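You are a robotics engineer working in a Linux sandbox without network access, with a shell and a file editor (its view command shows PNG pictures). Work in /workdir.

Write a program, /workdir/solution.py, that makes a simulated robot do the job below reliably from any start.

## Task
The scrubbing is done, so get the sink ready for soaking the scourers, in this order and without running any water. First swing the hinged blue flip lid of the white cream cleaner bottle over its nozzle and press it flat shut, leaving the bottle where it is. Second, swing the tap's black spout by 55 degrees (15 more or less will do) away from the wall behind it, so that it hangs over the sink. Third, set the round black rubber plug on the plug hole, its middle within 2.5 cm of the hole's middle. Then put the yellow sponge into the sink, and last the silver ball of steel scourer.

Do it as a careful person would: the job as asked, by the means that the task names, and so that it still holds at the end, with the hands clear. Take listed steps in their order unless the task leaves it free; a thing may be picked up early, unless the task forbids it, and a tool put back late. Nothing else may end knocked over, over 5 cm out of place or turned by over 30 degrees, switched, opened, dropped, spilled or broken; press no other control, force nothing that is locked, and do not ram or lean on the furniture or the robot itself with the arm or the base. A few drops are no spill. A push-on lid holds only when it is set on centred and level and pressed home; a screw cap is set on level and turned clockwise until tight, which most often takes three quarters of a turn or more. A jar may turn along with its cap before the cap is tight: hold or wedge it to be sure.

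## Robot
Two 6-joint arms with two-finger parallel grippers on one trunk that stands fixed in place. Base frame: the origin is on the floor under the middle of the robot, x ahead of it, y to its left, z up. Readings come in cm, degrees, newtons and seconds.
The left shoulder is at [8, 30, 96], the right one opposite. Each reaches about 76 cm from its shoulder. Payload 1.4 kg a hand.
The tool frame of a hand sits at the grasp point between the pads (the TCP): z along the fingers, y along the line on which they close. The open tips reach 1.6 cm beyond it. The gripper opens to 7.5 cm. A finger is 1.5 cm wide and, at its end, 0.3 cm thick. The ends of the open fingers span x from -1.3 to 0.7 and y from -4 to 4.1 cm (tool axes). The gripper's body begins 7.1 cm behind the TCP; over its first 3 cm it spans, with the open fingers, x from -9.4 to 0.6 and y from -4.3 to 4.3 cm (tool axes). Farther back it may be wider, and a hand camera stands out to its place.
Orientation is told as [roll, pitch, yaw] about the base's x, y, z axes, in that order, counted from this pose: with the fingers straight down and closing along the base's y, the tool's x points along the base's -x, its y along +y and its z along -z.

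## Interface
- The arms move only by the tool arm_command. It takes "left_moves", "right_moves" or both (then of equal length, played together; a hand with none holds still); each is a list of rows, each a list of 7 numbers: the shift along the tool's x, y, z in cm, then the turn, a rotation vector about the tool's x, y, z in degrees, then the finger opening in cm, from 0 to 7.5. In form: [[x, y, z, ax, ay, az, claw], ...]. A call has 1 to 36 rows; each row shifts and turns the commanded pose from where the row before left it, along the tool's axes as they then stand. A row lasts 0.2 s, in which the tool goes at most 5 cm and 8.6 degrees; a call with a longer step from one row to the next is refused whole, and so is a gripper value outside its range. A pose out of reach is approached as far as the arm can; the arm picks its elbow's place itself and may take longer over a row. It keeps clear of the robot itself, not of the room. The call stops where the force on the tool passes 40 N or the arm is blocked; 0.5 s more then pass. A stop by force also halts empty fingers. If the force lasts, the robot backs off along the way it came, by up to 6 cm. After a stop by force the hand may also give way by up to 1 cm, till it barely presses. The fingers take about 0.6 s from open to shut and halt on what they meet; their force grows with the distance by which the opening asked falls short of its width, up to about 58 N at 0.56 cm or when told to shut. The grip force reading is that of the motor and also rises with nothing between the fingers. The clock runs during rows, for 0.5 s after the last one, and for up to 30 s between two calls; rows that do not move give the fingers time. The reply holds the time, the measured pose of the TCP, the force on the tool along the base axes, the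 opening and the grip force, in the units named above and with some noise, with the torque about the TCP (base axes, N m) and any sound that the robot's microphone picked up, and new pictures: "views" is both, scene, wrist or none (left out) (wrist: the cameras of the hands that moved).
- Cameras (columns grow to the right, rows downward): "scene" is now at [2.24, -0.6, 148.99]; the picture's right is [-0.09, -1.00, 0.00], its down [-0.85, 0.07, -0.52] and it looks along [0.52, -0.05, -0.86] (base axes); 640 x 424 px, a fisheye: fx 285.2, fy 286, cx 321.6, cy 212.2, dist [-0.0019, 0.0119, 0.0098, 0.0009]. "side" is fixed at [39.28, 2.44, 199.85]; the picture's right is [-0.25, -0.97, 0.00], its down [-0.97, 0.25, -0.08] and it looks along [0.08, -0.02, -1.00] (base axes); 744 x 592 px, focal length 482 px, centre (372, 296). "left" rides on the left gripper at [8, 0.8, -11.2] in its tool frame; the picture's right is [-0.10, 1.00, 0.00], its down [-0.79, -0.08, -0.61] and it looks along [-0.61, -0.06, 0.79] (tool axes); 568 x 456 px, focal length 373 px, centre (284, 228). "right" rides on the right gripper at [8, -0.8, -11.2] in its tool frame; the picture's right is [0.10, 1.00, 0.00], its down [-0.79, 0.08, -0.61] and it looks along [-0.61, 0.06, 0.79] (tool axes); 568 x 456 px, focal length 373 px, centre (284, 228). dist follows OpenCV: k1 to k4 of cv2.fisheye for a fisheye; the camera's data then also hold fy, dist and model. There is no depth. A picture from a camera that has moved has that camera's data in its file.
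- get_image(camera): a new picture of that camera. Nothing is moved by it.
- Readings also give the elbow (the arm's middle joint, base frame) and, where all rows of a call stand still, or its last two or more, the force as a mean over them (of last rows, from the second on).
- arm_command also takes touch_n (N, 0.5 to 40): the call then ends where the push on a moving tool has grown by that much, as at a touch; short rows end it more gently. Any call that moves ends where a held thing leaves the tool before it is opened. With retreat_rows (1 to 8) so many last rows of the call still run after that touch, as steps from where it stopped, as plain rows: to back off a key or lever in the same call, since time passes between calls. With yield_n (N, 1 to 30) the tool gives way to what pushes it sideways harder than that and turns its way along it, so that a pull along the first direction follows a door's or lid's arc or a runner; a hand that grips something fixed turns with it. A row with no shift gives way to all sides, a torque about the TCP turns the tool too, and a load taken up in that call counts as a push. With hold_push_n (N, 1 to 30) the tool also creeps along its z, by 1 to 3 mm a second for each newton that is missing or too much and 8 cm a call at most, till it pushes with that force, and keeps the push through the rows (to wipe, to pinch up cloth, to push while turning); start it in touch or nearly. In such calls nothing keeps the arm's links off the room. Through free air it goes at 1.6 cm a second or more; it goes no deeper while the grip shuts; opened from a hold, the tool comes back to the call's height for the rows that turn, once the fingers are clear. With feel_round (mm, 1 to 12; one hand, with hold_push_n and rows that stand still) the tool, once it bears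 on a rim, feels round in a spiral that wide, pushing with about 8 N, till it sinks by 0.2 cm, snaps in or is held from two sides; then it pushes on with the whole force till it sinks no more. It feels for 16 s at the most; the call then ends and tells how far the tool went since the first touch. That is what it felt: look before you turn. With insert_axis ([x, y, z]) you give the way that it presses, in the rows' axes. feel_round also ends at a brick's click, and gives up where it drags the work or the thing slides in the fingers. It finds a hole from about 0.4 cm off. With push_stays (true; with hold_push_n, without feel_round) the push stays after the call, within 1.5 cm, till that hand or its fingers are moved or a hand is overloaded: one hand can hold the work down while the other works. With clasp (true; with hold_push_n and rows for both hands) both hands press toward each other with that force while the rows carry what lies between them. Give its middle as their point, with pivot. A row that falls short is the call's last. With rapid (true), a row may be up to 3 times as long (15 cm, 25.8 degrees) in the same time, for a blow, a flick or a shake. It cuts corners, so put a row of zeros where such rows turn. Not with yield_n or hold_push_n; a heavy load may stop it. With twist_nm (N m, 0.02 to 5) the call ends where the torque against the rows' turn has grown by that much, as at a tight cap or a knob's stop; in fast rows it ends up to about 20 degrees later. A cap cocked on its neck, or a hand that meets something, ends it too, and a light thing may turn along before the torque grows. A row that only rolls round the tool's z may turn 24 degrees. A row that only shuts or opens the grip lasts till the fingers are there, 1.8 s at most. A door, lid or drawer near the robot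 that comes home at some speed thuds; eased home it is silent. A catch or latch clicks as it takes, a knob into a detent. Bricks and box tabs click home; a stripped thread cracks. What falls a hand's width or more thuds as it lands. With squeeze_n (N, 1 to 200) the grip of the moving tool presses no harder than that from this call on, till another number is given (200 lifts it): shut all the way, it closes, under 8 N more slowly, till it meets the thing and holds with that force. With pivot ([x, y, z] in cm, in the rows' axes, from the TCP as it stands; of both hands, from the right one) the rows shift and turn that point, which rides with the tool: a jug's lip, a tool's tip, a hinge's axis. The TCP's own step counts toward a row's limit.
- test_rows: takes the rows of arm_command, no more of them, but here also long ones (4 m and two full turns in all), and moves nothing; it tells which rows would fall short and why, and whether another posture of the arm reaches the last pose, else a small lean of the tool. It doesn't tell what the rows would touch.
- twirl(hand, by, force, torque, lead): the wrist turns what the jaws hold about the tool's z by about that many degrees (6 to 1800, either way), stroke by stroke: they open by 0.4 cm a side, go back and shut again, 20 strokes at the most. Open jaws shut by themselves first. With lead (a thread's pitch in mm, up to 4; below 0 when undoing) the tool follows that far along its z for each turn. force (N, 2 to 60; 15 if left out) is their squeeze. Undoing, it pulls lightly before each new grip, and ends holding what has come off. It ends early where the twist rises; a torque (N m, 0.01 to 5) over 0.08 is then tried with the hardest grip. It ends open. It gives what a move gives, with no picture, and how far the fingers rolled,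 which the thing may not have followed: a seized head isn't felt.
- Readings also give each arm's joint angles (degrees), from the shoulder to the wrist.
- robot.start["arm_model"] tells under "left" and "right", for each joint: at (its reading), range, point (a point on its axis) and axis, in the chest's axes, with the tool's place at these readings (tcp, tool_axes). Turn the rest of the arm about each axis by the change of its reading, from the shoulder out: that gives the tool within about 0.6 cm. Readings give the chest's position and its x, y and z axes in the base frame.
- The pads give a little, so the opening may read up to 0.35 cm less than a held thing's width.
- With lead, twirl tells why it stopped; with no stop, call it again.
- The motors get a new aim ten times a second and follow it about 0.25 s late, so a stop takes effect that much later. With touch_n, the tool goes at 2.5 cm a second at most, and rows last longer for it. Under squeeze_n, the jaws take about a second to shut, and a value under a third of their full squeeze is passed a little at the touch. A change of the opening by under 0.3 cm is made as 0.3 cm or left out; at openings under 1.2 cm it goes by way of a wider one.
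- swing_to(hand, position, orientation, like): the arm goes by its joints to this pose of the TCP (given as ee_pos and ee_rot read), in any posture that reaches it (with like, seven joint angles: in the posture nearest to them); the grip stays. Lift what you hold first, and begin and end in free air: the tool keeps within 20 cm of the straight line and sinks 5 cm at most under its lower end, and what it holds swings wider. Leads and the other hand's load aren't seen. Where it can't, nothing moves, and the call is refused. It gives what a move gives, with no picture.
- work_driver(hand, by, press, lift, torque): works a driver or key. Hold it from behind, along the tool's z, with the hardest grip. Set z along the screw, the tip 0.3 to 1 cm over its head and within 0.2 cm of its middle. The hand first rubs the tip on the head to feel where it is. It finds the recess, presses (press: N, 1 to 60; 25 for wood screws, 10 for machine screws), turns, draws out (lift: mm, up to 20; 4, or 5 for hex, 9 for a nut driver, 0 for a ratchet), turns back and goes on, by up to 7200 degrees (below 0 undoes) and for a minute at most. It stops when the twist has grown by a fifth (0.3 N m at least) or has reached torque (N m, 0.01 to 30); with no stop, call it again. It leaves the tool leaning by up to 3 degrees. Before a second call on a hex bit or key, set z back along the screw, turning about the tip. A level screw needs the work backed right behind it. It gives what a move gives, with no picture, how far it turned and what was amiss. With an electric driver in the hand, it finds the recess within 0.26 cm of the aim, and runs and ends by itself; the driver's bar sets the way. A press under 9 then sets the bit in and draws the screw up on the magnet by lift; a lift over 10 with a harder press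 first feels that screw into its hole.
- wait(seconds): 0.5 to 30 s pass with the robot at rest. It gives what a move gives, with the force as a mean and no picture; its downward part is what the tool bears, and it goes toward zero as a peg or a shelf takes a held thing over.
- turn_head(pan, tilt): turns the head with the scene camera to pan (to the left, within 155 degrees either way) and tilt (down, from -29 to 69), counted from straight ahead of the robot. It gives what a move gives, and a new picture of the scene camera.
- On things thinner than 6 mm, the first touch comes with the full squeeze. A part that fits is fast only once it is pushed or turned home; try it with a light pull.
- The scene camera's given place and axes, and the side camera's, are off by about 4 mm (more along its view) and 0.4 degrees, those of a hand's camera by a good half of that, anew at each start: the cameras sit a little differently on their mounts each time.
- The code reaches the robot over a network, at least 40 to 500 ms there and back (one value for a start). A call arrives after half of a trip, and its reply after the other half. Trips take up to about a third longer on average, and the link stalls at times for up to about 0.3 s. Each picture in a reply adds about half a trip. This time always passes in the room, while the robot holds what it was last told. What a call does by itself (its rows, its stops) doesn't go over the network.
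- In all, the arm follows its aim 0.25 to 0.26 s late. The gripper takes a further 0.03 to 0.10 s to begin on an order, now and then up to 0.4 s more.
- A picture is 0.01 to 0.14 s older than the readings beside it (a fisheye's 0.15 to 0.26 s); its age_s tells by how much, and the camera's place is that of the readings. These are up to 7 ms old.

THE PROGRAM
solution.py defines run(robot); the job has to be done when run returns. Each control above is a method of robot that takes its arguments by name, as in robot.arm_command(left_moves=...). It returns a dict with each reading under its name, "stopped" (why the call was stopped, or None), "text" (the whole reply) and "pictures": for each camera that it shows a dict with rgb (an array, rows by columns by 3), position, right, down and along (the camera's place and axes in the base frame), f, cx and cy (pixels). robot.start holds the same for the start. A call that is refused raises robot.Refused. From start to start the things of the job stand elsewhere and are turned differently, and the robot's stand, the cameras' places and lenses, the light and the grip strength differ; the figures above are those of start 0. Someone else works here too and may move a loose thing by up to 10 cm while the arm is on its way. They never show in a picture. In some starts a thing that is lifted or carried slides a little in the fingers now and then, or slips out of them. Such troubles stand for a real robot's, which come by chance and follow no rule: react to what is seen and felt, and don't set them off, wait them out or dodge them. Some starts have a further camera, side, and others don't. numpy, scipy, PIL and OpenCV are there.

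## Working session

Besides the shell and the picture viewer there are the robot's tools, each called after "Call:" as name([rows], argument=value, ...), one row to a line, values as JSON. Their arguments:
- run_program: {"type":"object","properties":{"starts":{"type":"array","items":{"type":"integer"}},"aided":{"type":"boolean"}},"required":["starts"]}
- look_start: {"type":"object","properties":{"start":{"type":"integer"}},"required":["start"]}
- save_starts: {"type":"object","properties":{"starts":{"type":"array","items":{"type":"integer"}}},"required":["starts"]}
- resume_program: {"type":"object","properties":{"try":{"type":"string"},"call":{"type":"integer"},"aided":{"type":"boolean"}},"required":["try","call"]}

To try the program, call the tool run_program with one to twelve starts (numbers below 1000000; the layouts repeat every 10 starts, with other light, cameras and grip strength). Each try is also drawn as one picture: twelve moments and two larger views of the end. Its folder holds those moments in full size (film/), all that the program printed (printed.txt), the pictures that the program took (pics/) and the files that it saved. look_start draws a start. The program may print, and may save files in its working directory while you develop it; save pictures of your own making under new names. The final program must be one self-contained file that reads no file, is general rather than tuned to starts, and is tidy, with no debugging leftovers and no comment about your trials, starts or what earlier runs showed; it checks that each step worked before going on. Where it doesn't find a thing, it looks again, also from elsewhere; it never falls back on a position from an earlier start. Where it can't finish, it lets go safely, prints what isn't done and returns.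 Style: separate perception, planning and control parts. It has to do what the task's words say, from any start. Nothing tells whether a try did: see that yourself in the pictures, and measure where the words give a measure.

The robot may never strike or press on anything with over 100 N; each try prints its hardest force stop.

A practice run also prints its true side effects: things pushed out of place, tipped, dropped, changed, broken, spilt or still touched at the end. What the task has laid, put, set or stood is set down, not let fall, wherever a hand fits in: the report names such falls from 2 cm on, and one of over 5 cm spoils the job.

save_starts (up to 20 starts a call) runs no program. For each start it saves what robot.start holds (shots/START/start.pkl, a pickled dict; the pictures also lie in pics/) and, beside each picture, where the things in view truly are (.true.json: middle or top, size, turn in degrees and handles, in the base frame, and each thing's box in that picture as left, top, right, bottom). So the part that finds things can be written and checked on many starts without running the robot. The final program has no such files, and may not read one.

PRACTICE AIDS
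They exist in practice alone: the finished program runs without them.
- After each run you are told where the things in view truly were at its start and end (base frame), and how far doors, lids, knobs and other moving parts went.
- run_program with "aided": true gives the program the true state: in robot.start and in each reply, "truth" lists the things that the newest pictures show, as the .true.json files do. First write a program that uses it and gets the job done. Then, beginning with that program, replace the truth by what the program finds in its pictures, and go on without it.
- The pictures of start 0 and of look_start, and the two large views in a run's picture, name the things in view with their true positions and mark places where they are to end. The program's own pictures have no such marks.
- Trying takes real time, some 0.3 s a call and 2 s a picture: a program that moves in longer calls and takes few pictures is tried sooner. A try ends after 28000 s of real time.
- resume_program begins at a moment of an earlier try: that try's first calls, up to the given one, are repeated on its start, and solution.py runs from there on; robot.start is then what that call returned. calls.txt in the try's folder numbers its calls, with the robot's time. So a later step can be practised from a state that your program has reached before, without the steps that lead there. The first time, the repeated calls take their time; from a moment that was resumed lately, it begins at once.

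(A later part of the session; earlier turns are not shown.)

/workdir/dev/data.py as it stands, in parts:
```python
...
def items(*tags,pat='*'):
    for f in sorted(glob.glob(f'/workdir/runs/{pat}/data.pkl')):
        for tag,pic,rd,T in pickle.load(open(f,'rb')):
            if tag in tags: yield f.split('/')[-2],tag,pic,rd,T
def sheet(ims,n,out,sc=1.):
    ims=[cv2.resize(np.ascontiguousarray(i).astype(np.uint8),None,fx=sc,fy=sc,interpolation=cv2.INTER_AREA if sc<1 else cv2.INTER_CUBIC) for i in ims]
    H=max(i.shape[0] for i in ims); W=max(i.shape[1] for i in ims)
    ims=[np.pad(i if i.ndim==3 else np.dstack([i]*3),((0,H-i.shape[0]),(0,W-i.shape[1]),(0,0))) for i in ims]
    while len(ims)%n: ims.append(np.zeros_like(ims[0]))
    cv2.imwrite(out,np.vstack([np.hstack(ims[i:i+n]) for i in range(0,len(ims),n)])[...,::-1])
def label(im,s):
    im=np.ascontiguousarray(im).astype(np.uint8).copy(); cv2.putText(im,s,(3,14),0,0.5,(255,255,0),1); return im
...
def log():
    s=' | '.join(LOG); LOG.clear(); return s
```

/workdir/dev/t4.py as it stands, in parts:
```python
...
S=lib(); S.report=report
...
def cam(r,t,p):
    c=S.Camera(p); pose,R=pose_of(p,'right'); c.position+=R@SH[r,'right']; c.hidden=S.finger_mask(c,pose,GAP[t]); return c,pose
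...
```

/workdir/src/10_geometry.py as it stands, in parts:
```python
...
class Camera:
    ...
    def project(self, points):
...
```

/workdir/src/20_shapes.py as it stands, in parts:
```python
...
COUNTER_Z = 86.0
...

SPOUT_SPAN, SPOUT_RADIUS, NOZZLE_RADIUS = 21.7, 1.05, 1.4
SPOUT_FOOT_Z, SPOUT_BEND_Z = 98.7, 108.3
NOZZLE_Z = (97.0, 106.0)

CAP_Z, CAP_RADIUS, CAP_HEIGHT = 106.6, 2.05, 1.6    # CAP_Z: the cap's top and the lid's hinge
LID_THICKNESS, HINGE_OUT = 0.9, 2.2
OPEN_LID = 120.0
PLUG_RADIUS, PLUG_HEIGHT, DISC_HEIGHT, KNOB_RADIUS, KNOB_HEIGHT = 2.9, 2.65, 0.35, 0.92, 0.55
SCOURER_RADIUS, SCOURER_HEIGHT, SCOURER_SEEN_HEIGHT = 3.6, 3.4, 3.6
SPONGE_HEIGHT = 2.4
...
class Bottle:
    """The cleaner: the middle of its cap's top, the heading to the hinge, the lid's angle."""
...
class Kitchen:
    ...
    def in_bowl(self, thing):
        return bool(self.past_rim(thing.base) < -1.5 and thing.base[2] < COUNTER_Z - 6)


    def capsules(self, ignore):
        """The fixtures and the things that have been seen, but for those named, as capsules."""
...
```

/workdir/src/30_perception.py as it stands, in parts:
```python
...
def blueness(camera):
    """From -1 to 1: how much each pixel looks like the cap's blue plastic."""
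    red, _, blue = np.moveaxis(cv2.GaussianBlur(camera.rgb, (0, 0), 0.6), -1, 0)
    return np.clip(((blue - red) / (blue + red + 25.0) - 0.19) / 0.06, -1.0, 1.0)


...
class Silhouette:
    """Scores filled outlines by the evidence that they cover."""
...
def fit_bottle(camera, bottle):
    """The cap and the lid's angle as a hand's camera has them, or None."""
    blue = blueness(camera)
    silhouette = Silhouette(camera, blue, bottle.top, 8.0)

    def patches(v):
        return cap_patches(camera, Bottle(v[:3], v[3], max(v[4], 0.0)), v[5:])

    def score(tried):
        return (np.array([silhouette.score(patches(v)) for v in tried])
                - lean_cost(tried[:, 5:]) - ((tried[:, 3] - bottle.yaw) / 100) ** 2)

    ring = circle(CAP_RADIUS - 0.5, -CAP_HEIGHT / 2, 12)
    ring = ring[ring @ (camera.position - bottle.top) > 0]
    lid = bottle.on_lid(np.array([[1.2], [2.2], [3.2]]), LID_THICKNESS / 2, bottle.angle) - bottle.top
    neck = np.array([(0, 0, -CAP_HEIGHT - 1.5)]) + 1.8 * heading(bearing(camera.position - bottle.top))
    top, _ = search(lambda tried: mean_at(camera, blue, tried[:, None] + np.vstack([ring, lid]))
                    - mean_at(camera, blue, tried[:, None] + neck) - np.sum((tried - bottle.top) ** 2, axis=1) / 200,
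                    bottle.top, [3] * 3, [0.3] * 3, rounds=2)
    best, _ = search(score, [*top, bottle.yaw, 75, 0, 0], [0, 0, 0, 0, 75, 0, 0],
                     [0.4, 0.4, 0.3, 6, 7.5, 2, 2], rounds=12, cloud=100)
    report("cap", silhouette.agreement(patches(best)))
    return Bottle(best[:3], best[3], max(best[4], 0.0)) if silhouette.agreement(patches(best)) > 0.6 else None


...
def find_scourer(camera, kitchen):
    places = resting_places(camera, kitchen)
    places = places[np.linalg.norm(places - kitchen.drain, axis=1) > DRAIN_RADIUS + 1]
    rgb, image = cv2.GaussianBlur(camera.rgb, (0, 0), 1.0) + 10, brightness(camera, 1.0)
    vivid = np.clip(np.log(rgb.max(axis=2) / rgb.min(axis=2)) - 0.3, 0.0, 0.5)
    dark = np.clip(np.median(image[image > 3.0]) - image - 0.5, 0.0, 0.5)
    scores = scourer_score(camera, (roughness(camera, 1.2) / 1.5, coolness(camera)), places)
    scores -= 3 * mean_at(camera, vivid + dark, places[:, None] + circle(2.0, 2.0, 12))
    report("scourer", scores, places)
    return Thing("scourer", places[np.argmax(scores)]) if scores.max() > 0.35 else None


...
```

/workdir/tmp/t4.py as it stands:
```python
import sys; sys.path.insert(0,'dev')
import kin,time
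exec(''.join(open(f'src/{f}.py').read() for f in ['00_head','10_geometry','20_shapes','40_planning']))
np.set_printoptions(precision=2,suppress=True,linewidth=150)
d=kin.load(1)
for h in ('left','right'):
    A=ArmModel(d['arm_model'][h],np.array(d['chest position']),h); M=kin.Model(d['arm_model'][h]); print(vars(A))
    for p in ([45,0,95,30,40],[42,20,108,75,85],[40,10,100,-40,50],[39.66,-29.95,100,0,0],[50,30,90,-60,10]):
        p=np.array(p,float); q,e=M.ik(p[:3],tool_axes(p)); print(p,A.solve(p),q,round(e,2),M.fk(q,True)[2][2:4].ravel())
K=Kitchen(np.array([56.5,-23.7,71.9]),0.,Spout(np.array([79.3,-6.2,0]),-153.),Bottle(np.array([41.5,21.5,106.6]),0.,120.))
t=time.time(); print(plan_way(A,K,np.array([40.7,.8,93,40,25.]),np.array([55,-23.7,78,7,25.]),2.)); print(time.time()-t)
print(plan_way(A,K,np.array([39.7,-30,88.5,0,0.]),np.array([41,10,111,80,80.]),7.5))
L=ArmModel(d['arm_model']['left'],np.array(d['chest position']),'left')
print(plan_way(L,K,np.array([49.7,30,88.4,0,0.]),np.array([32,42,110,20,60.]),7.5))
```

```bash
cd /workdir && cat dev/data.py dev/t4.py dev/t6.py dev/collect.py dev/t1.py; ls runs
```

```text
import pickle,glob,os,sys,numpy as np,cv2
np.set_printoptions(precision=2,suppress=True,linewidth=170)
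def lib(*extra):
    ns={'__name__':'sol'}
    import types
    m=types.ModuleType('sol'); sys.modules['sol']=m
    for f in sorted(glob.glob('/workdir/src/*.py'))+list(extra): exec(compile(open(f).read(),f,'exec'),m.__dict__)
    return m
def items(*tags,pat='*'):
    for f in sorted(glob.glob(f'/workdir/runs/{pat}/data.pkl')):
        for tag,pic,rd,T in pickle.load(open(f,'rb')):
            if tag in tags: yield f.split('/')[-2],tag,pic,rd,T
def sheet(ims,n,out,sc=1.):
    ims=[cv2.resize(np.ascontiguousarray(i).astype(np.uint8),None,fx=sc,fy=sc,interpolation=cv2.INTER_AREA if sc<1 else cv2.INTER_CUBIC) for i in ims]
    H=max(i.shape[0] for i in ims); W=max(i.shape[1] for i in ims)
    ims=[np.pad(i if i.ndim==3 else np.dstack([i]*3),((0,H-i.shape[0]),(0,W-i.shape[1]),(0,0))) for i in ims]
    while len(ims)%n: ims.append(np.zeros_like(ims[0]))
    cv2.imwrite(out,np.vstack([np.hstack(ims[i:i+n]) for i in range(0,len(ims),n)])[...,::-1])
def label(im,s):
    im=np.ascontiguousarray(im).astype(np.uint8).copy(); cv2.putText(im,s,(3,14),0,0.5,(255,255,0),1); return im
from scipy.spatial.transform import Rotation
def mount(side):
    ms=[]
    for s in [0,1,2,3,4,5,6,7,8,9]:
        st=pickle.load(open(f'/workdir/shots/{s}/start.pkl','rb')); p=st['pictures'][side]
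        R=Rotation.from_euler('xyz',st[side+'_ee_rot'],degrees=True).as_matrix()@np.diag([-1.,1,-1])
        ms.append(np.vstack([(np.array(p['position'])-st[side+'_ee_pos'])@R,np.array([p['right'],p['down'],p['along']])@R]))
    m=np.mean(ms,0); u,_,v=np.linalg.svd(m[1:]); return m[0],u@v
MOUNT={s:mount(s) for s in('left','right')}
def tool_of(p,side):
    A=np.array([p['right'],p['down'],p['along']]); o,M=MOUNT[side]
    R=A.T@M
    return np.array(p['position'])-R@o,R
LOG=[]
def report(name,*v):
    if len(v)==2 and isinstance(v[0],np.ndarray) and v[0].size>100:
        s,p=v; i=np.argmax(s); far=np.linalg.norm(p[:,:3]-p[i,:3],axis=1)>5; j=np.argmax(np.where(far,s,-9)); v=(s[i],s[j],p[j,:3].round(0))
    LOG.append(name+' '+' '.join(str(np.round(x,2)) for x in v))
def log():
    s=' | '.join(LOG); LOG.clear(); return s
import sys,time; sys.path.insert(0,'dev')
from data import *
S=lib(); S.report=report
def pose_of(p,side):
    o,R=tool_of(p,side); yaw=S.wrap(S.bearing(R[:,1])-90); tilt=np.degrees(np.arctan2(R[:,2]@S.heading(yaw),-R[2,2]))
    return S.pose_at(o,yaw,tilt),R
SH={}
if os.path.exists('/workdir/tmp/sh.pkl'): SH=pickle.load(open('/workdir/tmp/sh.pkl','rb'))
for i,(r,t,p,rd,T) in enumerate(items('rest')):
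    side=('left','right')[i%2]
    if (r,side) in SH: continue
    SH[r,side]=S.fit_fingers(S.Camera(p),pose_of(p,side)[0],7.5); print(r,side,SH[r,side])
pickle.dump(SH,open('/workdir/tmp/sh.pkl','wb'))
GAP=dict(lid=7.5,lid2=0,lid3=0,lidshut=0,spout=6,spout2=6,drain=7.5,plug=5,plug2=5,sponge=7,sponge2=7,scourer=7.5,scourer2=7.5)
def cam(r,t,p):
    c=S.Camera(p); pose,R=pose_of(p,'right'); c.position+=R@SH[r,'right']; c.hidden=S.finger_mask(c,pose,GAP[t]); return c,pose
if __name__=='__main__':
  ims=[]; rng=np.random.default_rng(0)
  for r,t,p,rd,T in items(*sys.argv[1:]):
    c,pose=cam(r,t,p); im=label(p['rgb'],r+t); t0=time.time(); e=rng.normal(size=3)*[.7,.7,0]
    cs,_=cv2.findContours(c.hidden.astype(np.uint8),cv2.RETR_LIST,cv2.CHAIN_APPROX_SIMPLE); cv2.drawContours(im,cs,-1,(0,0,255),1)
    def dots(P,col=(255,0,0)):
        for a in c.project(P).reshape(-1,2): cv2.circle(im,tuple(int(round(v)) for v in a),1,col,-1)
    out=None
    if t.startswith('plug'):
        b=np.array(T['sink plug']['centre'])-[0,0,1.5]; f=S.fit_plug(c,S.Thing('plug',b+e),3.)
        if f: out=f.base-b; dots(f.base+S.circle(2.9,.3)); dots(f.base+S.circle(.95,3.0,10))
    if t.startswith('scourer'):
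        b=np.array(T['steel scourer']['centre'])-[0,0,1.7]; f=S.fit_scourer(c,S.Thing('scourer',b+e),3.)
        if f: out=f.base-b; dots(S.ball_rims(c,f.base[None]+[0,0,1.7]))
    if t.startswith('sponge'):
        b=np.array(T['sponge']['centre'])-[0,0,1.2]; f=S.fit_sponge(c,S.Thing('sponge',b+e),2.1)
        if f: out=f.base-b; [dots(x) for x in S.sponge_patches(c,f,f.lean)]
    if t=='drain':
        b=np.array(T['plug hole']['top']); f=S.fit_drain(c,b+e)
        if f is not None: out=f-b; dots(f+S.circle(3.6))
    if t.startswith('spout'):
        sp=S.Spout(np.array(T['tap spout']['pivot'])*[1,1,0],T['tap spout']['now']-153); b=sp.nozzle(101.5); sp.pivot=sp.pivot+e; f=S.fit_nozzle(c,sp)
        if f is not None: out=f-b; dots(f+S.circle(1.3,-4.5,12)); dots(f+S.circle(1.4,4.5,12))
    if t.startswith('lid'):
        b=np.array([*T['cream cleaner']['centre'][:2],106.6]); f=S.fit_bottle(c,S.Bottle(b+e,rng.normal()*6,T['cream cleaner flip lid']['now']+20*rng.normal()*(T['cream cleaner flip lid']['now']>10)))
        if f: out=f.top-b,round(f.yaw),round(f.angle,1),T['cream cleaner flip lid']['now']; [dots(x) for x in S.cap_patches(c,f)]
    print(r,t,out,log(),'%.1fs'%(time.time()-t0)); ims.append(im[:270,60:520])
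  sheet(ims,4,'/workdir/tmp/m.png')
from t4 import *
data=list(items('scourer','scourer2')); cams=[cam(r,t,p)[0] for r,t,p,rd,T in data]
for h in(3.6,4.0,4.3,4.6,5.0):
    S.SCOURER_SEEN_HEIGHT=h; o=[]
    for (r,t,p,rd,T),c in zip(data,cams):
        b=np.array(T['steel scourer']['centre'])-[0,0,1.7]; f=S.fit_scourer(c,S.Thing('scourer',b),3.); o.append([*(f.base-b),float(log().split()[2])])
    o=np.array(o); print(h,o.mean(0),np.abs(o[::2]-o[1::2]).mean(0),np.abs(o[::2]-o[1::2]).max(0))
data=list(items('spout','spout2')); cams=[cam(r,t,p)[0] for r,t,p,rd,T in data]
for L,tr in((9,1.05),(8.5,1.05),(8.5,.95),(8,.95),(9,1.15),(9.5,1.15)):
    S.NOZZLE_Z=(101.5-L/2,101.5+L/2); S.SPOUT_RADIUS=tr; o=[]
    for (r,t,p,rd,T),c in zip(data,cams):
        sp=S.Spout(np.array(T['tap spout']['pivot'])*[1,1,0],T['tap spout']['now']-153); b=sp.nozzle(101.5); f=S.fit_nozzle(c,sp); o.append([*(f-b),float(log().split()[1])])
    o=np.array(o); print(L,tr,o[::2].mean(0),o[::2].std(0),o[1::2].mean(0),o[1::2].std(0))
import pickle
np.set_printoptions(precision=2,suppress=True,linewidth=170)
def run(robot):
    T={}; D=[]
    def upd(rep):
        for x in rep.get('truth',[]): T[x['name']]=x
    upd(robot.start)
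    H={s:Hand(robot,s) for s in('left','right')}; arms=[h.arm for h in H.values()]
    def snap(tag,cam):
        rep=robot.get_image(camera=cam); upd(rep)
        D.append((tag,rep['pictures'][cam],{k:v for k,v in rep.items() if k not in('pictures','text','truth')},dict(T)))
    def kit():
        d=np.array(T['plug hole']['top']); sp=T['tap spout']; b=T['cream cleaner']; l=T['cream cleaner flip lid']
        K=Kitchen(d,0.,Spout(np.array(sp['pivot'])*[1,1,0],sp['now']-153.),Bottle(np.array([*b['centre'][:2],106.6]),b['yaw']+90,l['now']))
        K.things={'plug':Thing('plug',np.array(T['sink plug']['centre'])-1.5*UP),'scourer':Thing('scourer',np.array(T['steel scourer']['centre'])-1.7*UP),'sponge':Thing('sponge',np.array(T['sponge']['centre'])-1.2*UP)}
        return K
    def go(h,goal,**k):
        w=plan_way(h.arm,kit(),h.pose,goal,max(h.opening,3),**k); print(h.side,'way',np.array(w)); h.follow(w)
    upd(robot.turn_head(pan=-3,tilt=50)); snap('head0','scene')
    for h in H.values(): go(h,rest_pose(h.arm))
    snap('head1','scene'); snap('rest','left'); snap('rest','right')
    K=kit(); side,yaw,tilt=plan_lid(arms,K); print('lid',side,yaw,tilt); h=H[side]; P=lid_poses(K.bottle,yaw,tilt)
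    go(h,P['view']); snap('lid',side); h.set_fingers(0)
    h.follow([P['beside']]); snap('lid2',side); h.reach(P['behind']); h.follow(P['sweep'][:4],.6); snap('lid3',side); h.follow(P['sweep'][4:],.6)
    h.follow([P['press']],.4); print('click',h.clicked); h.follow([shifted(P['press'],3*UP),P['view']],1.5); snap('lidshut',side)
    K=kit(); side,yaw,tilt=plan_spout(arms,K,-56); print('spout',side,yaw,tilt); h=H[side]; P=spout_poses(K.spout,-56,yaw,tilt)
    h.set_fingers(6); go(h,backed_off(P[0],7)); snap('spout',side); h.reach(P[0]); h.set_fingers(0,20); print('gap',h.gap); h.follow(P[1:],1); h.reach(P[-1]); h.set_fingers(6); h.follow([backed_off(P[-1],7)]); snap('spout2',side)
    h=H['right']; h.set_fingers(7.5); K=kit()
    p=pose_at(K.drain+2.9*UP,h.arm.facing(K.drain),28); go(h,view_pose(p)); snap('drain','right')
    go(h,rest_pose(h.arm)); snap('head2','scene')
    for n in ('plug','sponge','scourer'):
        K=kit(); g=plan_grasp(h.arm,K,K.things[n]); print(n,g,plan_grasp(H['left'].arm,K,K.things[n]))
        if g is None: continue
        p=grasp_pose(K.things[n],g); h.set_fingers(GRIPS[n].opening); go(h,view_pose(p)); snap(n,'right')
        h.reach(backed_off(p,1.5,1.8),tries=2); snap(n+'2','right'); h.follow([view_pose(p)])
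    go(h,rest_pose(h.arm)); snap('head3','scene')
    pickle.dump(D,open('data.pkl','wb'))
import sys,time; sys.path.insert(0,'dev')
from data import *
S=lib(); S.report=report
ims=[]
for r,t,p,rd,T in items(*sys.argv[1:]):
    c=S.Camera(p); t0=time.time(); K=S.find_unit(c); t1=time.time()
    if K is None: print(r,t,'NONE',log()); continue
    K.bottle=B=S.find_bottle(c,K); t2=time.time(); P=S.find_plug(c,K); t3=time.time(); C=S.find_scourer(c,K); t4=time.time(); G=S.find_sponge(c,K); t5=time.time()
    d=lambda a,b:(np.array(a[:2])-b[:2]).round(1)
    print(r,t,'drain',d(K.drain,T['plug hole']['top']),'%.1f'%K.yaw,'piv',d(K.spout.pivot,T['tap spout']['pivot']),'%.1f'%(K.spout.yaw+153-T['tap spout']['now']),
      'bot',B and (d(B.top,T['cream cleaner']['centre']),round(B.yaw),round(B.angle),T['cream cleaner flip lid']['now']),'plug',P and d(P.base,T['sink plug']['centre']),'sc',C and d(C.base,T['steel scourer']['centre']),'sp',G and (d(G.base,T['sponge']['centre']),round(G.yaw),G.flipped))
    print('     ',log(),np.diff([t0,t1,t2,t3,t4,t5]).round(1))
002_start0
003_start0
004_start0
005_start0
006_start9
007_start1
007_start2
007_start3
007_start4
008_start5
008_start6
008_start7
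008_start8
```

```bash
cd /workdir && python - <<'E'
import sys; sys.path.insert(0,'dev')
from t4 import *
data=list(items('lid','lid2','lid3','lidshut'))
ims=[]
for r,t,p,rd,T in data:
    if r in('006_start9','007_start1','007_start3','008_start6'):
        c,pose=cam(r,t,p)
        b=np.array([*T['cream cleaner']['centre'][:2],106.6])
        px=c.project(b).astype(int)
        x0=np.clip(px[0]-140,0,568-280); y0=np.clip(px[1]-150,0,456-260)
        ims.append(label(cv2.resize(p['rgb'][y0:y0+260,x0:x0+280],None,fx=1.5,fy=1.5,interpolation=cv2.INTER_CUBIC),r+t+' %.0f'%T['cream cleaner flip lid']['now']))
        print(r,t,pose.round(1),c.position.round(1),b)
sheet(ims,4,'tmp/m.png')
print(T['cream cleaner'],T['cream cleaner flip lid'])
print(data[0][4]['cream cleaner flip lid'])
E
```

```text
006_start9 lid [ 44.1  19.2 107.5  59.7  95.8] [39.4  9.7 98.3] [ 46.5  26.5 106.6]
006_start9 lid2 [ 51.   20.9 106.3  60.2  96.7] [46.6 11.5 96.9] [ 46.5  26.5 106.6]
006_start9 lid3 [ 49.4  26.1 109.6  60.1  95.1] [ 44.8  16.5 100.6] [ 46.5  26.5 106.6]
006_start9 lidshut [ 44.   19.9 106.6  60.2  95.2] [39.4 10.3 97.6] [ 46.5  26.5 106.6]
007_start1 lid [ 41.7  18.3 108.4  79.4  88.7] [ 40.3   7.1 100.7] [ 41.5  26.5 106.6]
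007_start1 lid2 [ 48.2  20.  106.8  79.7  89.3] [47.   8.9 99.1] [ 41.5  26.5 106.6]
007_start1 lid3 [ 44.5  26.  109.7  79.8  88. ] [ 43.1  14.7 102.2] [ 41.5  26.5 106.6]
007_start1 lidshut [ 41.7  18.9 107.3  79.7  88.1] [40.3  7.6 99.8] [ 41.5  26.5 106.6]
007_start3 lid [ 46.6   8.2 109.3  79.2  82. ] [ 45.   -3.9 102.9] [ 46.5  16.5 106.6]
007_start3 lid2 [ 53.2  10.1 107.3  80.   82.4] [ 51.8  -2.1 100.9] [ 46.5  16.5 106.6]
007_start3 lid3 [ 49.6  15.8 110.   79.6  81.5] [ 48.1   3.6 103.7] [ 46.5  16.5 106.6]
007_start3 lidshut [ 46.8   8.9 108.4  79.6  81.4] [ 45.2  -3.4 102.2] [ 46.9  16.5 106.6]
008_start6 lid [ 41.7  18.1 108.4  79.3  88.4] [ 40.4   7.  100.6] [ 41.5  26.5 106.6]
008_start6 lid2 [ 48.2  20.  106.9  79.6  89.6] [47.1  9.1 98.9] [ 41.5  26.5 106.6]
008_start6 lid3 [ 44.7  25.9 109.8  79.4  88.2] [ 43.4  14.8 102. ] [ 41.5  26.5 106.6]
008_start6 lidshut [ 41.8  18.8 107.4  79.7  88.2] [40.5  7.7 99.7] [ 41.5  26.5 106.6]
{'name': 'cream cleaner', 'centre': [41.5, 21.5, 96.3], 'size': [8.0, 4.6, 20.5], 'yaw': -90.0, 'tilt': 0, 'foot_top_z': [86.0, 106.5]} {'name': 'cream cleaner flip lid', 'centre': [41.5, 21.5, 107.0], 'handles': [[39.3, 21.5, 106.7]], 'moves': 'turns', 'axis': [0.0, 1.0, 0.0], 'pivot': [43.5, 21.5, 106.7], 'now': -0.0, 'shut_open': [0.0, 150.0]}
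{'name': 'cream cleaner flip lid', 'centre': [49.8, 26.5, 108.2], 'handles': [[50.6, 26.5, 110.3]], 'moves': 'turns', 'axis': [0.0, 1.0, 0.0], 'pivot': [48.5, 26.5, 106.6], 'now': 120.0, 'shut_open': [0.0, 150.0]}
```

View /workdir/tmp/m.png

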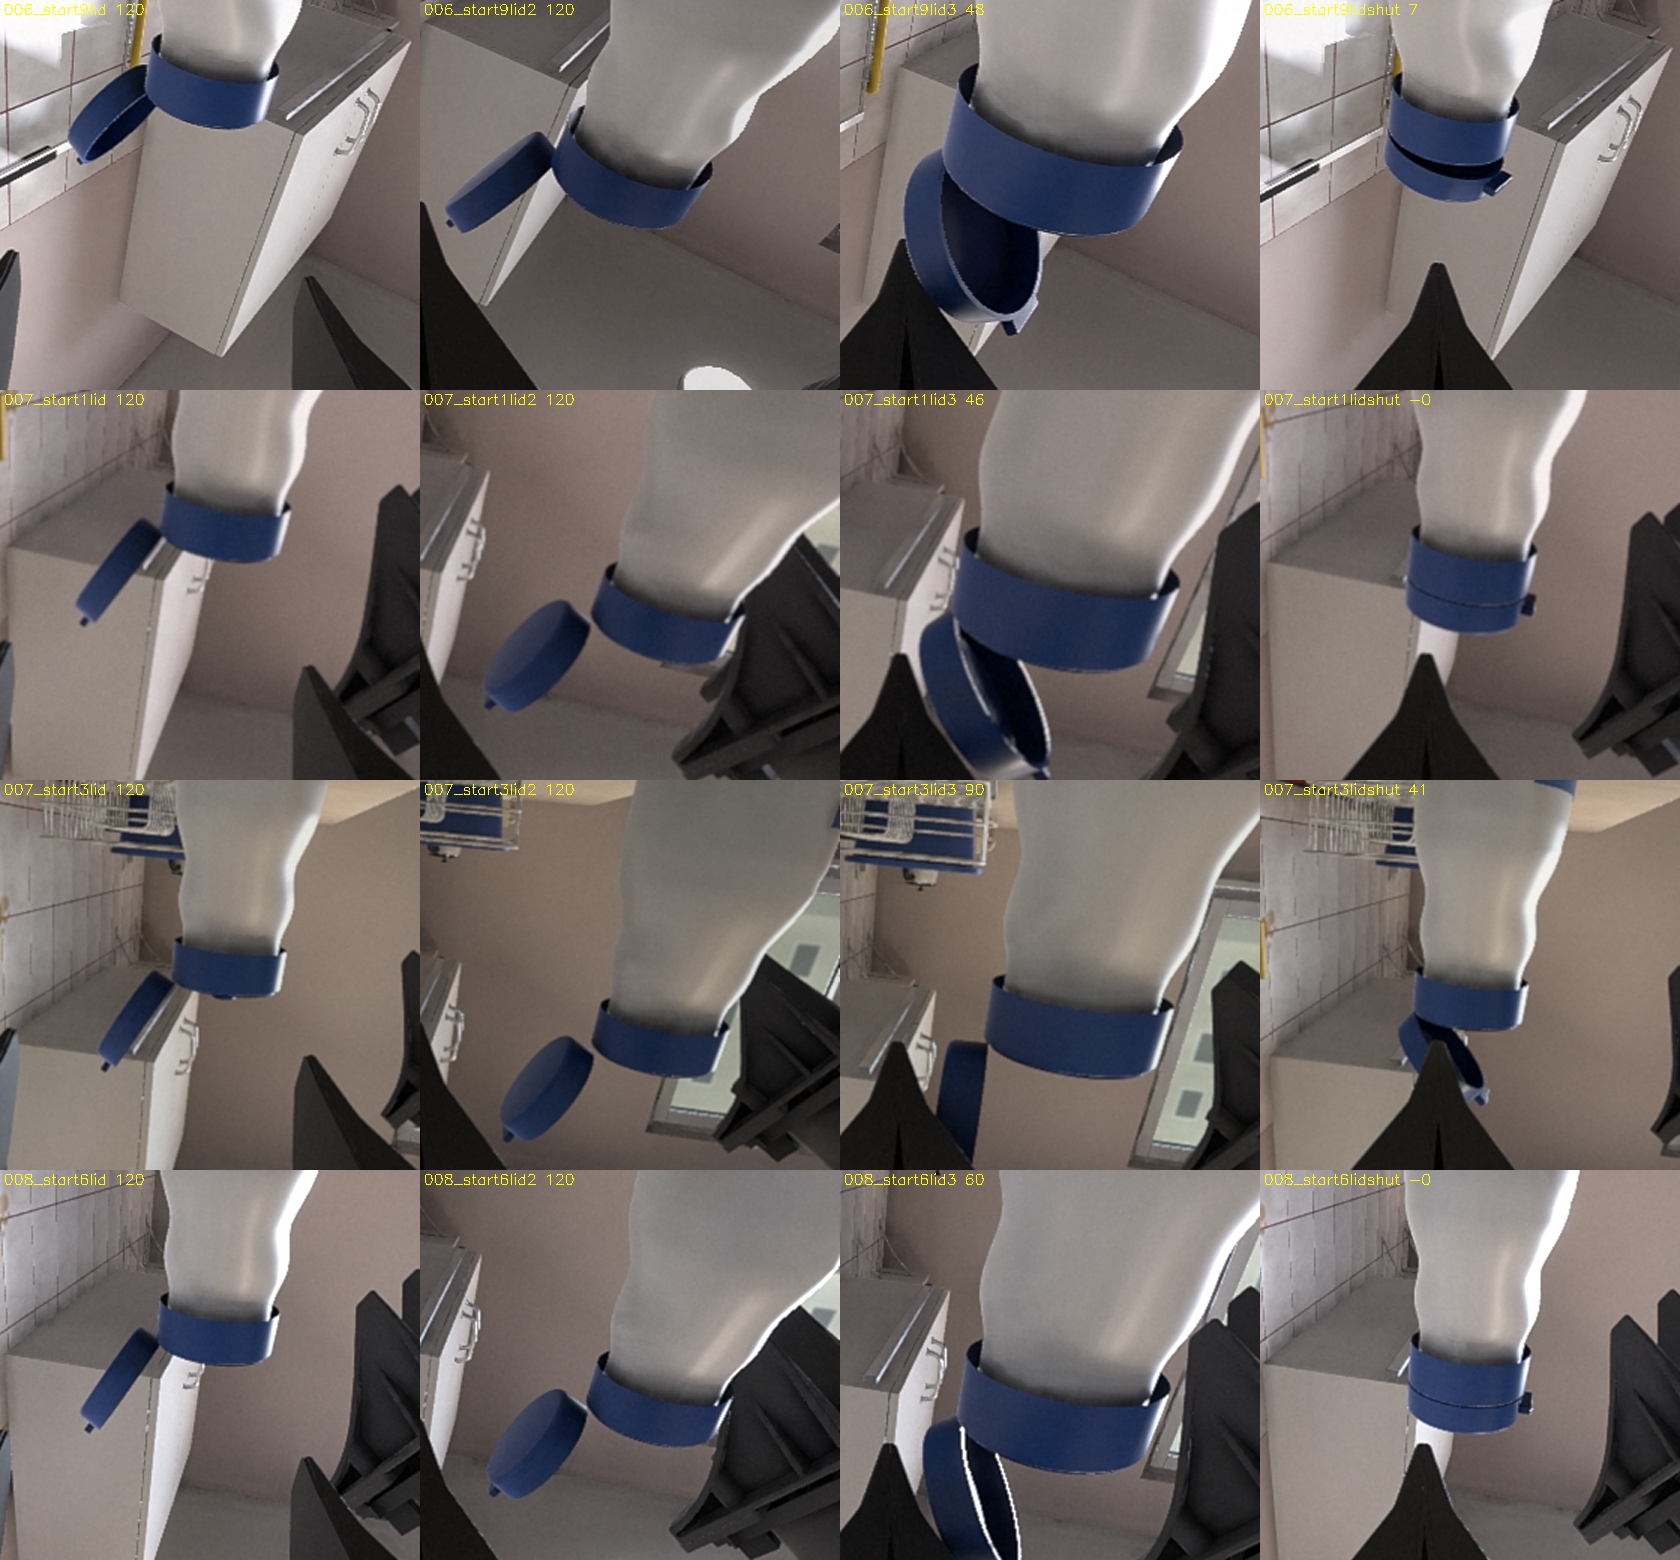

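```bash
cd /workdir && cat > dev/t7.py <<'E'
from t4 import *
data=[d for d in items('lid','lid2','lid3','lidshut')]
cams=[cam(r,t,p)[0] for r,t,p,rd,T in data]
S.HINGE_OUT=2.0
import itertools
for R,Hh,L in [eval(a) for a in sys.argv[1:]]:
    S.CAP_RADIUS,S.CAP_HEIGHT,S.LID_THICKNESS=R,Hh,L; o=[]
    for (r,t,p,rd,T),c in zip(data,cams):
        now=T['cream cleaner flip lid']['now']
        b=np.array([*T['cream cleaner flip lid']['pivot'][:2],106.6])-[2,0,0]; f=S.fit_bottle(c,S.Bottle(b,0,now)); log()
        sil=S.Silhouette(c,S.blueness(c),b,8.)
        o.append([*(f.top-b),f.yaw,f.angle-now,S.LASTQ] if f else [np.nan]*6)
    o=np.array(o).reshape(-1,4,6); print(R,Hh,L); print(np.hstack([np.nanmean(o,0),np.nanstd(o,0)]), 'lid2-lid',np.nanmean(o[:,1]-o[:,0],0)[:3],np.nanstd(o[:,1]-o[:,0],0)[:3],'lid3-lid',np.nanmean(o[:,2]-o[:,0],0)[:3],np.nanstd(o[:,2]-o[:,0],0)[:3])
print(o[:,3]); print(o[:,2])
E
sed -i 's/    best, _ = search(score, \[\*top, bottle.yaw, 75, 0, 0\]/    best, globals()["LASTQ"] = search(score, [*top, bottle.yaw, 75, 0, 0]/' src/30_perception.py
time python dev/t7.py 1.9,1.4,0.8 1.9,1.25,0.8 1.8,1.3,0.8 1.9,1.55,0.9 2.0,1.4,0.8
```

```text
1.9 1.4 0.8
[[ 0.16  0.94  0.47 -2.77  0.38  0.86  0.71  0.53  0.93  2.25  1.77  0.11]
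 [ 0.05  0.14  0.39  1.51 -4.23  0.88  0.55  0.54  0.65  3.2   3.9   0.07]
 [-0.16  0.36  0.5   1.52  0.24  0.85  0.52  0.53  0.71  2.67  3.25  0.04]
 [ 0.28  0.48  0.48 -1.05  1.87  0.87  0.61  0.48  0.96  2.59  1.39  0.11]] lid2-lid [-0.12 -0.8  -0.08] [0.21 0.45 0.35] lid3-lid [-0.32 -0.58  0.03] [0.3  0.43 0.23]
1.9 1.25 0.8
[[ 0.07  0.39  0.27 -2.8   0.61  0.84  0.64  0.38  0.86  2.59  1.97  0.11]
 [ 0.11 -0.11  0.28  0.75 -4.41  0.89  0.56  0.45  0.68  2.71  3.51  0.06]
 [-0.12  0.08  0.36  1.63 -0.25  0.82  0.48  0.48  0.71  3.46  3.72  0.05]
 [ 0.24  0.29  0.28  0.39  4.54  0.86  0.57  0.35  1.02  2.21  1.28  0.11]] lid2-lid [ 0.04 -0.5   0.01] [0.17 0.34 0.22] lid3-lid [-0.18 -0.31  0.1 ] [0.26 0.53 0.17]
1.8 1.3 0.8
[[ 0.06  0.2   0.23 -1.14 -0.87  0.86  0.58  0.29  0.9   2.28  1.98  0.11]
 [ 0.15 -0.26  0.26  0.53 -3.87  0.9   0.52  0.52  0.62  3.25  3.05  0.05]
 [-0.09 -0.17  0.33  2.73 -1.42  0.84  0.45  0.44  0.69  5.55  3.87  0.05]
 [ 0.24 -0.32  0.19  2.17  2.1   0.88  0.53  0.45  0.97  1.82  0.82  0.11]] lid2-lid [ 0.09 -0.46  0.03] [0.16 0.33 0.35] lid3-lid [-0.15 -0.36  0.1 ] [0.24 0.35 0.24]
1.9 1.55 0.9
[[ 0.13  0.91  0.54 -1.35  0.12  0.81  0.67  0.21  0.96  2.12  2.19  0.09]
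 [-0.03  0.39  0.59  2.89 -4.81  0.84  0.63  0.46  0.67  3.09  4.77  0.07]
 [-0.2   0.65  0.67  2.36  0.12  0.82  0.54  0.47  0.74  3.81  3.98  0.05]
 [ 0.31  1.06  0.72 -0.11 -0.67  0.87  0.65  0.46  0.96  2.03  2.46  0.11]] lid2-lid [-0.16 -0.52  0.05] [0.18 0.42 0.34] lid3-lid [-0.34 -0.26  0.12] [0.23 0.44 0.26]
2.0 1.4 0.8
[[ 0.2   1.34  0.56 -2.94  1.36  0.84  0.74  0.45  0.88  3.1   2.14  0.11]
 [-0.06  0.61  0.53  2.05 -4.95  0.86  0.63  0.65  0.75  2.83  3.53  0.05]
 [-0.18  0.72  0.59  3.03  1.24  0.83  0.57  0.51  0.72  4.05  3.56  0.04]
 [ 0.31  1.07  0.65 -1.16  2.53  0.85  0.66  0.57  1.03  3.41  1.78  0.12]] lid2-lid [-0.26 -0.73 -0.03] [0.22 0.33 0.3 ] lid3-lid [-0.38 -0.62  0.03] [0.26 0.46 0.19]
[[ 1.41  0.82 -1.05 -0.61  1.19  0.91]
 [ 0.12  0.21  0.29 -2.5   1.56  0.94]
 [ 0.65  1.17  0.28  5.11  4.9   0.96]
 [-0.23  2.09  2.76  2.69  2.74  0.88]
 [ 0.04  0.69  0.58 -1.41  0.    0.68]
 [ 1.1   1.74  0.04 -3.26  1.38  0.83]
 [ 0.12  0.66  1.09 -6.65  2.91  0.95]
 [-0.75  1.18  1.17 -2.67  5.55  0.64]]
[[ 0.62  0.74 -0.54  7.65  5.35  0.92]
 [-0.04 -0.12  0.49  8.7   3.71  0.86]
 [ 0.31  0.17  0.18  3.01  2.55  0.85]
 [-0.91  1.21  2.04  2.5  -1.07  0.8 ]
 [-0.51  0.96  0.57  0.03 -2.16  0.81]
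 [ 0.33  1.55  0.03 -5.18  5.12  0.78]
 [-0.18  0.4   1.01  3.53  1.86  0.86]
 [-1.05  0.81  0.94  4.01 -5.42  0.78]]
real	3m45.744s
user	3m44.502s
sys	0m1.364s
```

```bash
cd /workdir && sed -i 's/best, globals()\["LASTQ"\] = search(score, \[\*top/best, _ = search(score, [*top/' src/30_perception.py && python - <<'E'
import re
s=open('src/20_shapes.py').read()
s=s.replace("CAP_Z, CAP_RADIUS, CAP_HEIGHT = 106.6, 2.05, 1.6 ","CAP_Z, CAP_RADIUS, CAP_HEIGHT = 106.6, 1.82, 1.3 ")
s=s.replace("LID_THICKNESS, HINGE_OUT = 0.9, 2.2","LID_THICKNESS, HINGE_OUT = 0.8, 2.0")
s=s.replace("SCOURER_SEEN_HEIGHT = 3.6, 3.4, 3.6","SCOURER_SEEN_HEIGHT = 3.6, 3.4, 4.8")
s=s.replace("21.7, 1.05, 1.4","21.7, 0.95, 1.4").replace("NOZZLE_Z = (97.0, 106.0)","NOZZLE_Z = (97.25, 105.75)")
s=s.replace("thing.base[2] < COUNTER_Z - 6)\n\n\n","thing.base[2] < COUNTER_Z - 6)\n\n")
open('src/20_shapes.py','w').write(s)
s=open('src/30_perception.py').read()
s=s.replace("if scores.max() > 0.35 else None","if scores.max() > 0.45 else None")
open('src/30_perception.py','w').write(s)
E
python dev/t4.py plug plug2
```

```text
006_start9 plug [ 0.27 -0.14 -0.93] fit plug 0.62 [1.41 3.69] 1.2s
006_start9 plug2 [ 0.22 -0.17 -0.61] fit plug 0.61 [-0.55  3.48] 0.5s
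007_start1 plug [-0.15  0.16  0.09] fit plug 0.53 [0.93 3.92] 0.5s
007_start1 plug2 [-0.04  0.06  0.17] fit plug 0.48 [0.64 2.82] 0.4s
007_start2 plug [-0.06  0.1  -0.31] fit plug 0.43 [3.68 0.63] 0.4s
007_start2 plug2 [ 0.05 -0.04 -0.12] fit plug 0.41 [3.51 0.52] 0.4s
007_start3 plug [0.49 1.35 0.88] fit plug 0.65 [ 1.81 -0.92] 0.3s
007_start3 plug2 [0.19 1.06 1.13] fit plug 0.62 [1.74 0.09] 0.4s
007_start4 plug [0.18 0.62 0.68] fit plug 0.68 [-0.8   0.82] 0.5s
007_start4 plug2 [0.25 0.37 0.72] fit plug 0.68 [-0.51  0.1 ] 0.5s
008_start5 plug [0.16 0.11 0.21] fit plug 0.69 [-0.37 -3.01] 0.5s
008_start5 plug2 [0.33 0.17 0.42] fit plug 0.6 [-3.59  1.26] 0.4s
008_start6 plug [-0.08  0.73  0.82] fit plug 0.56 [-0.14 -0.68] 0.4s
008_start6 plug2 [-0.05  0.45  1.  ] fit plug 0.48 [-0.29  0.71] 0.5s
008_start7 plug [-0.22  1.23  0.77] fit plug 0.44 [-0.37  0.34] 0.5s
008_start7 plug2 [-0.29  0.95  0.85] fit plug 0.44 [-0.49  1.31] 0.4s
```

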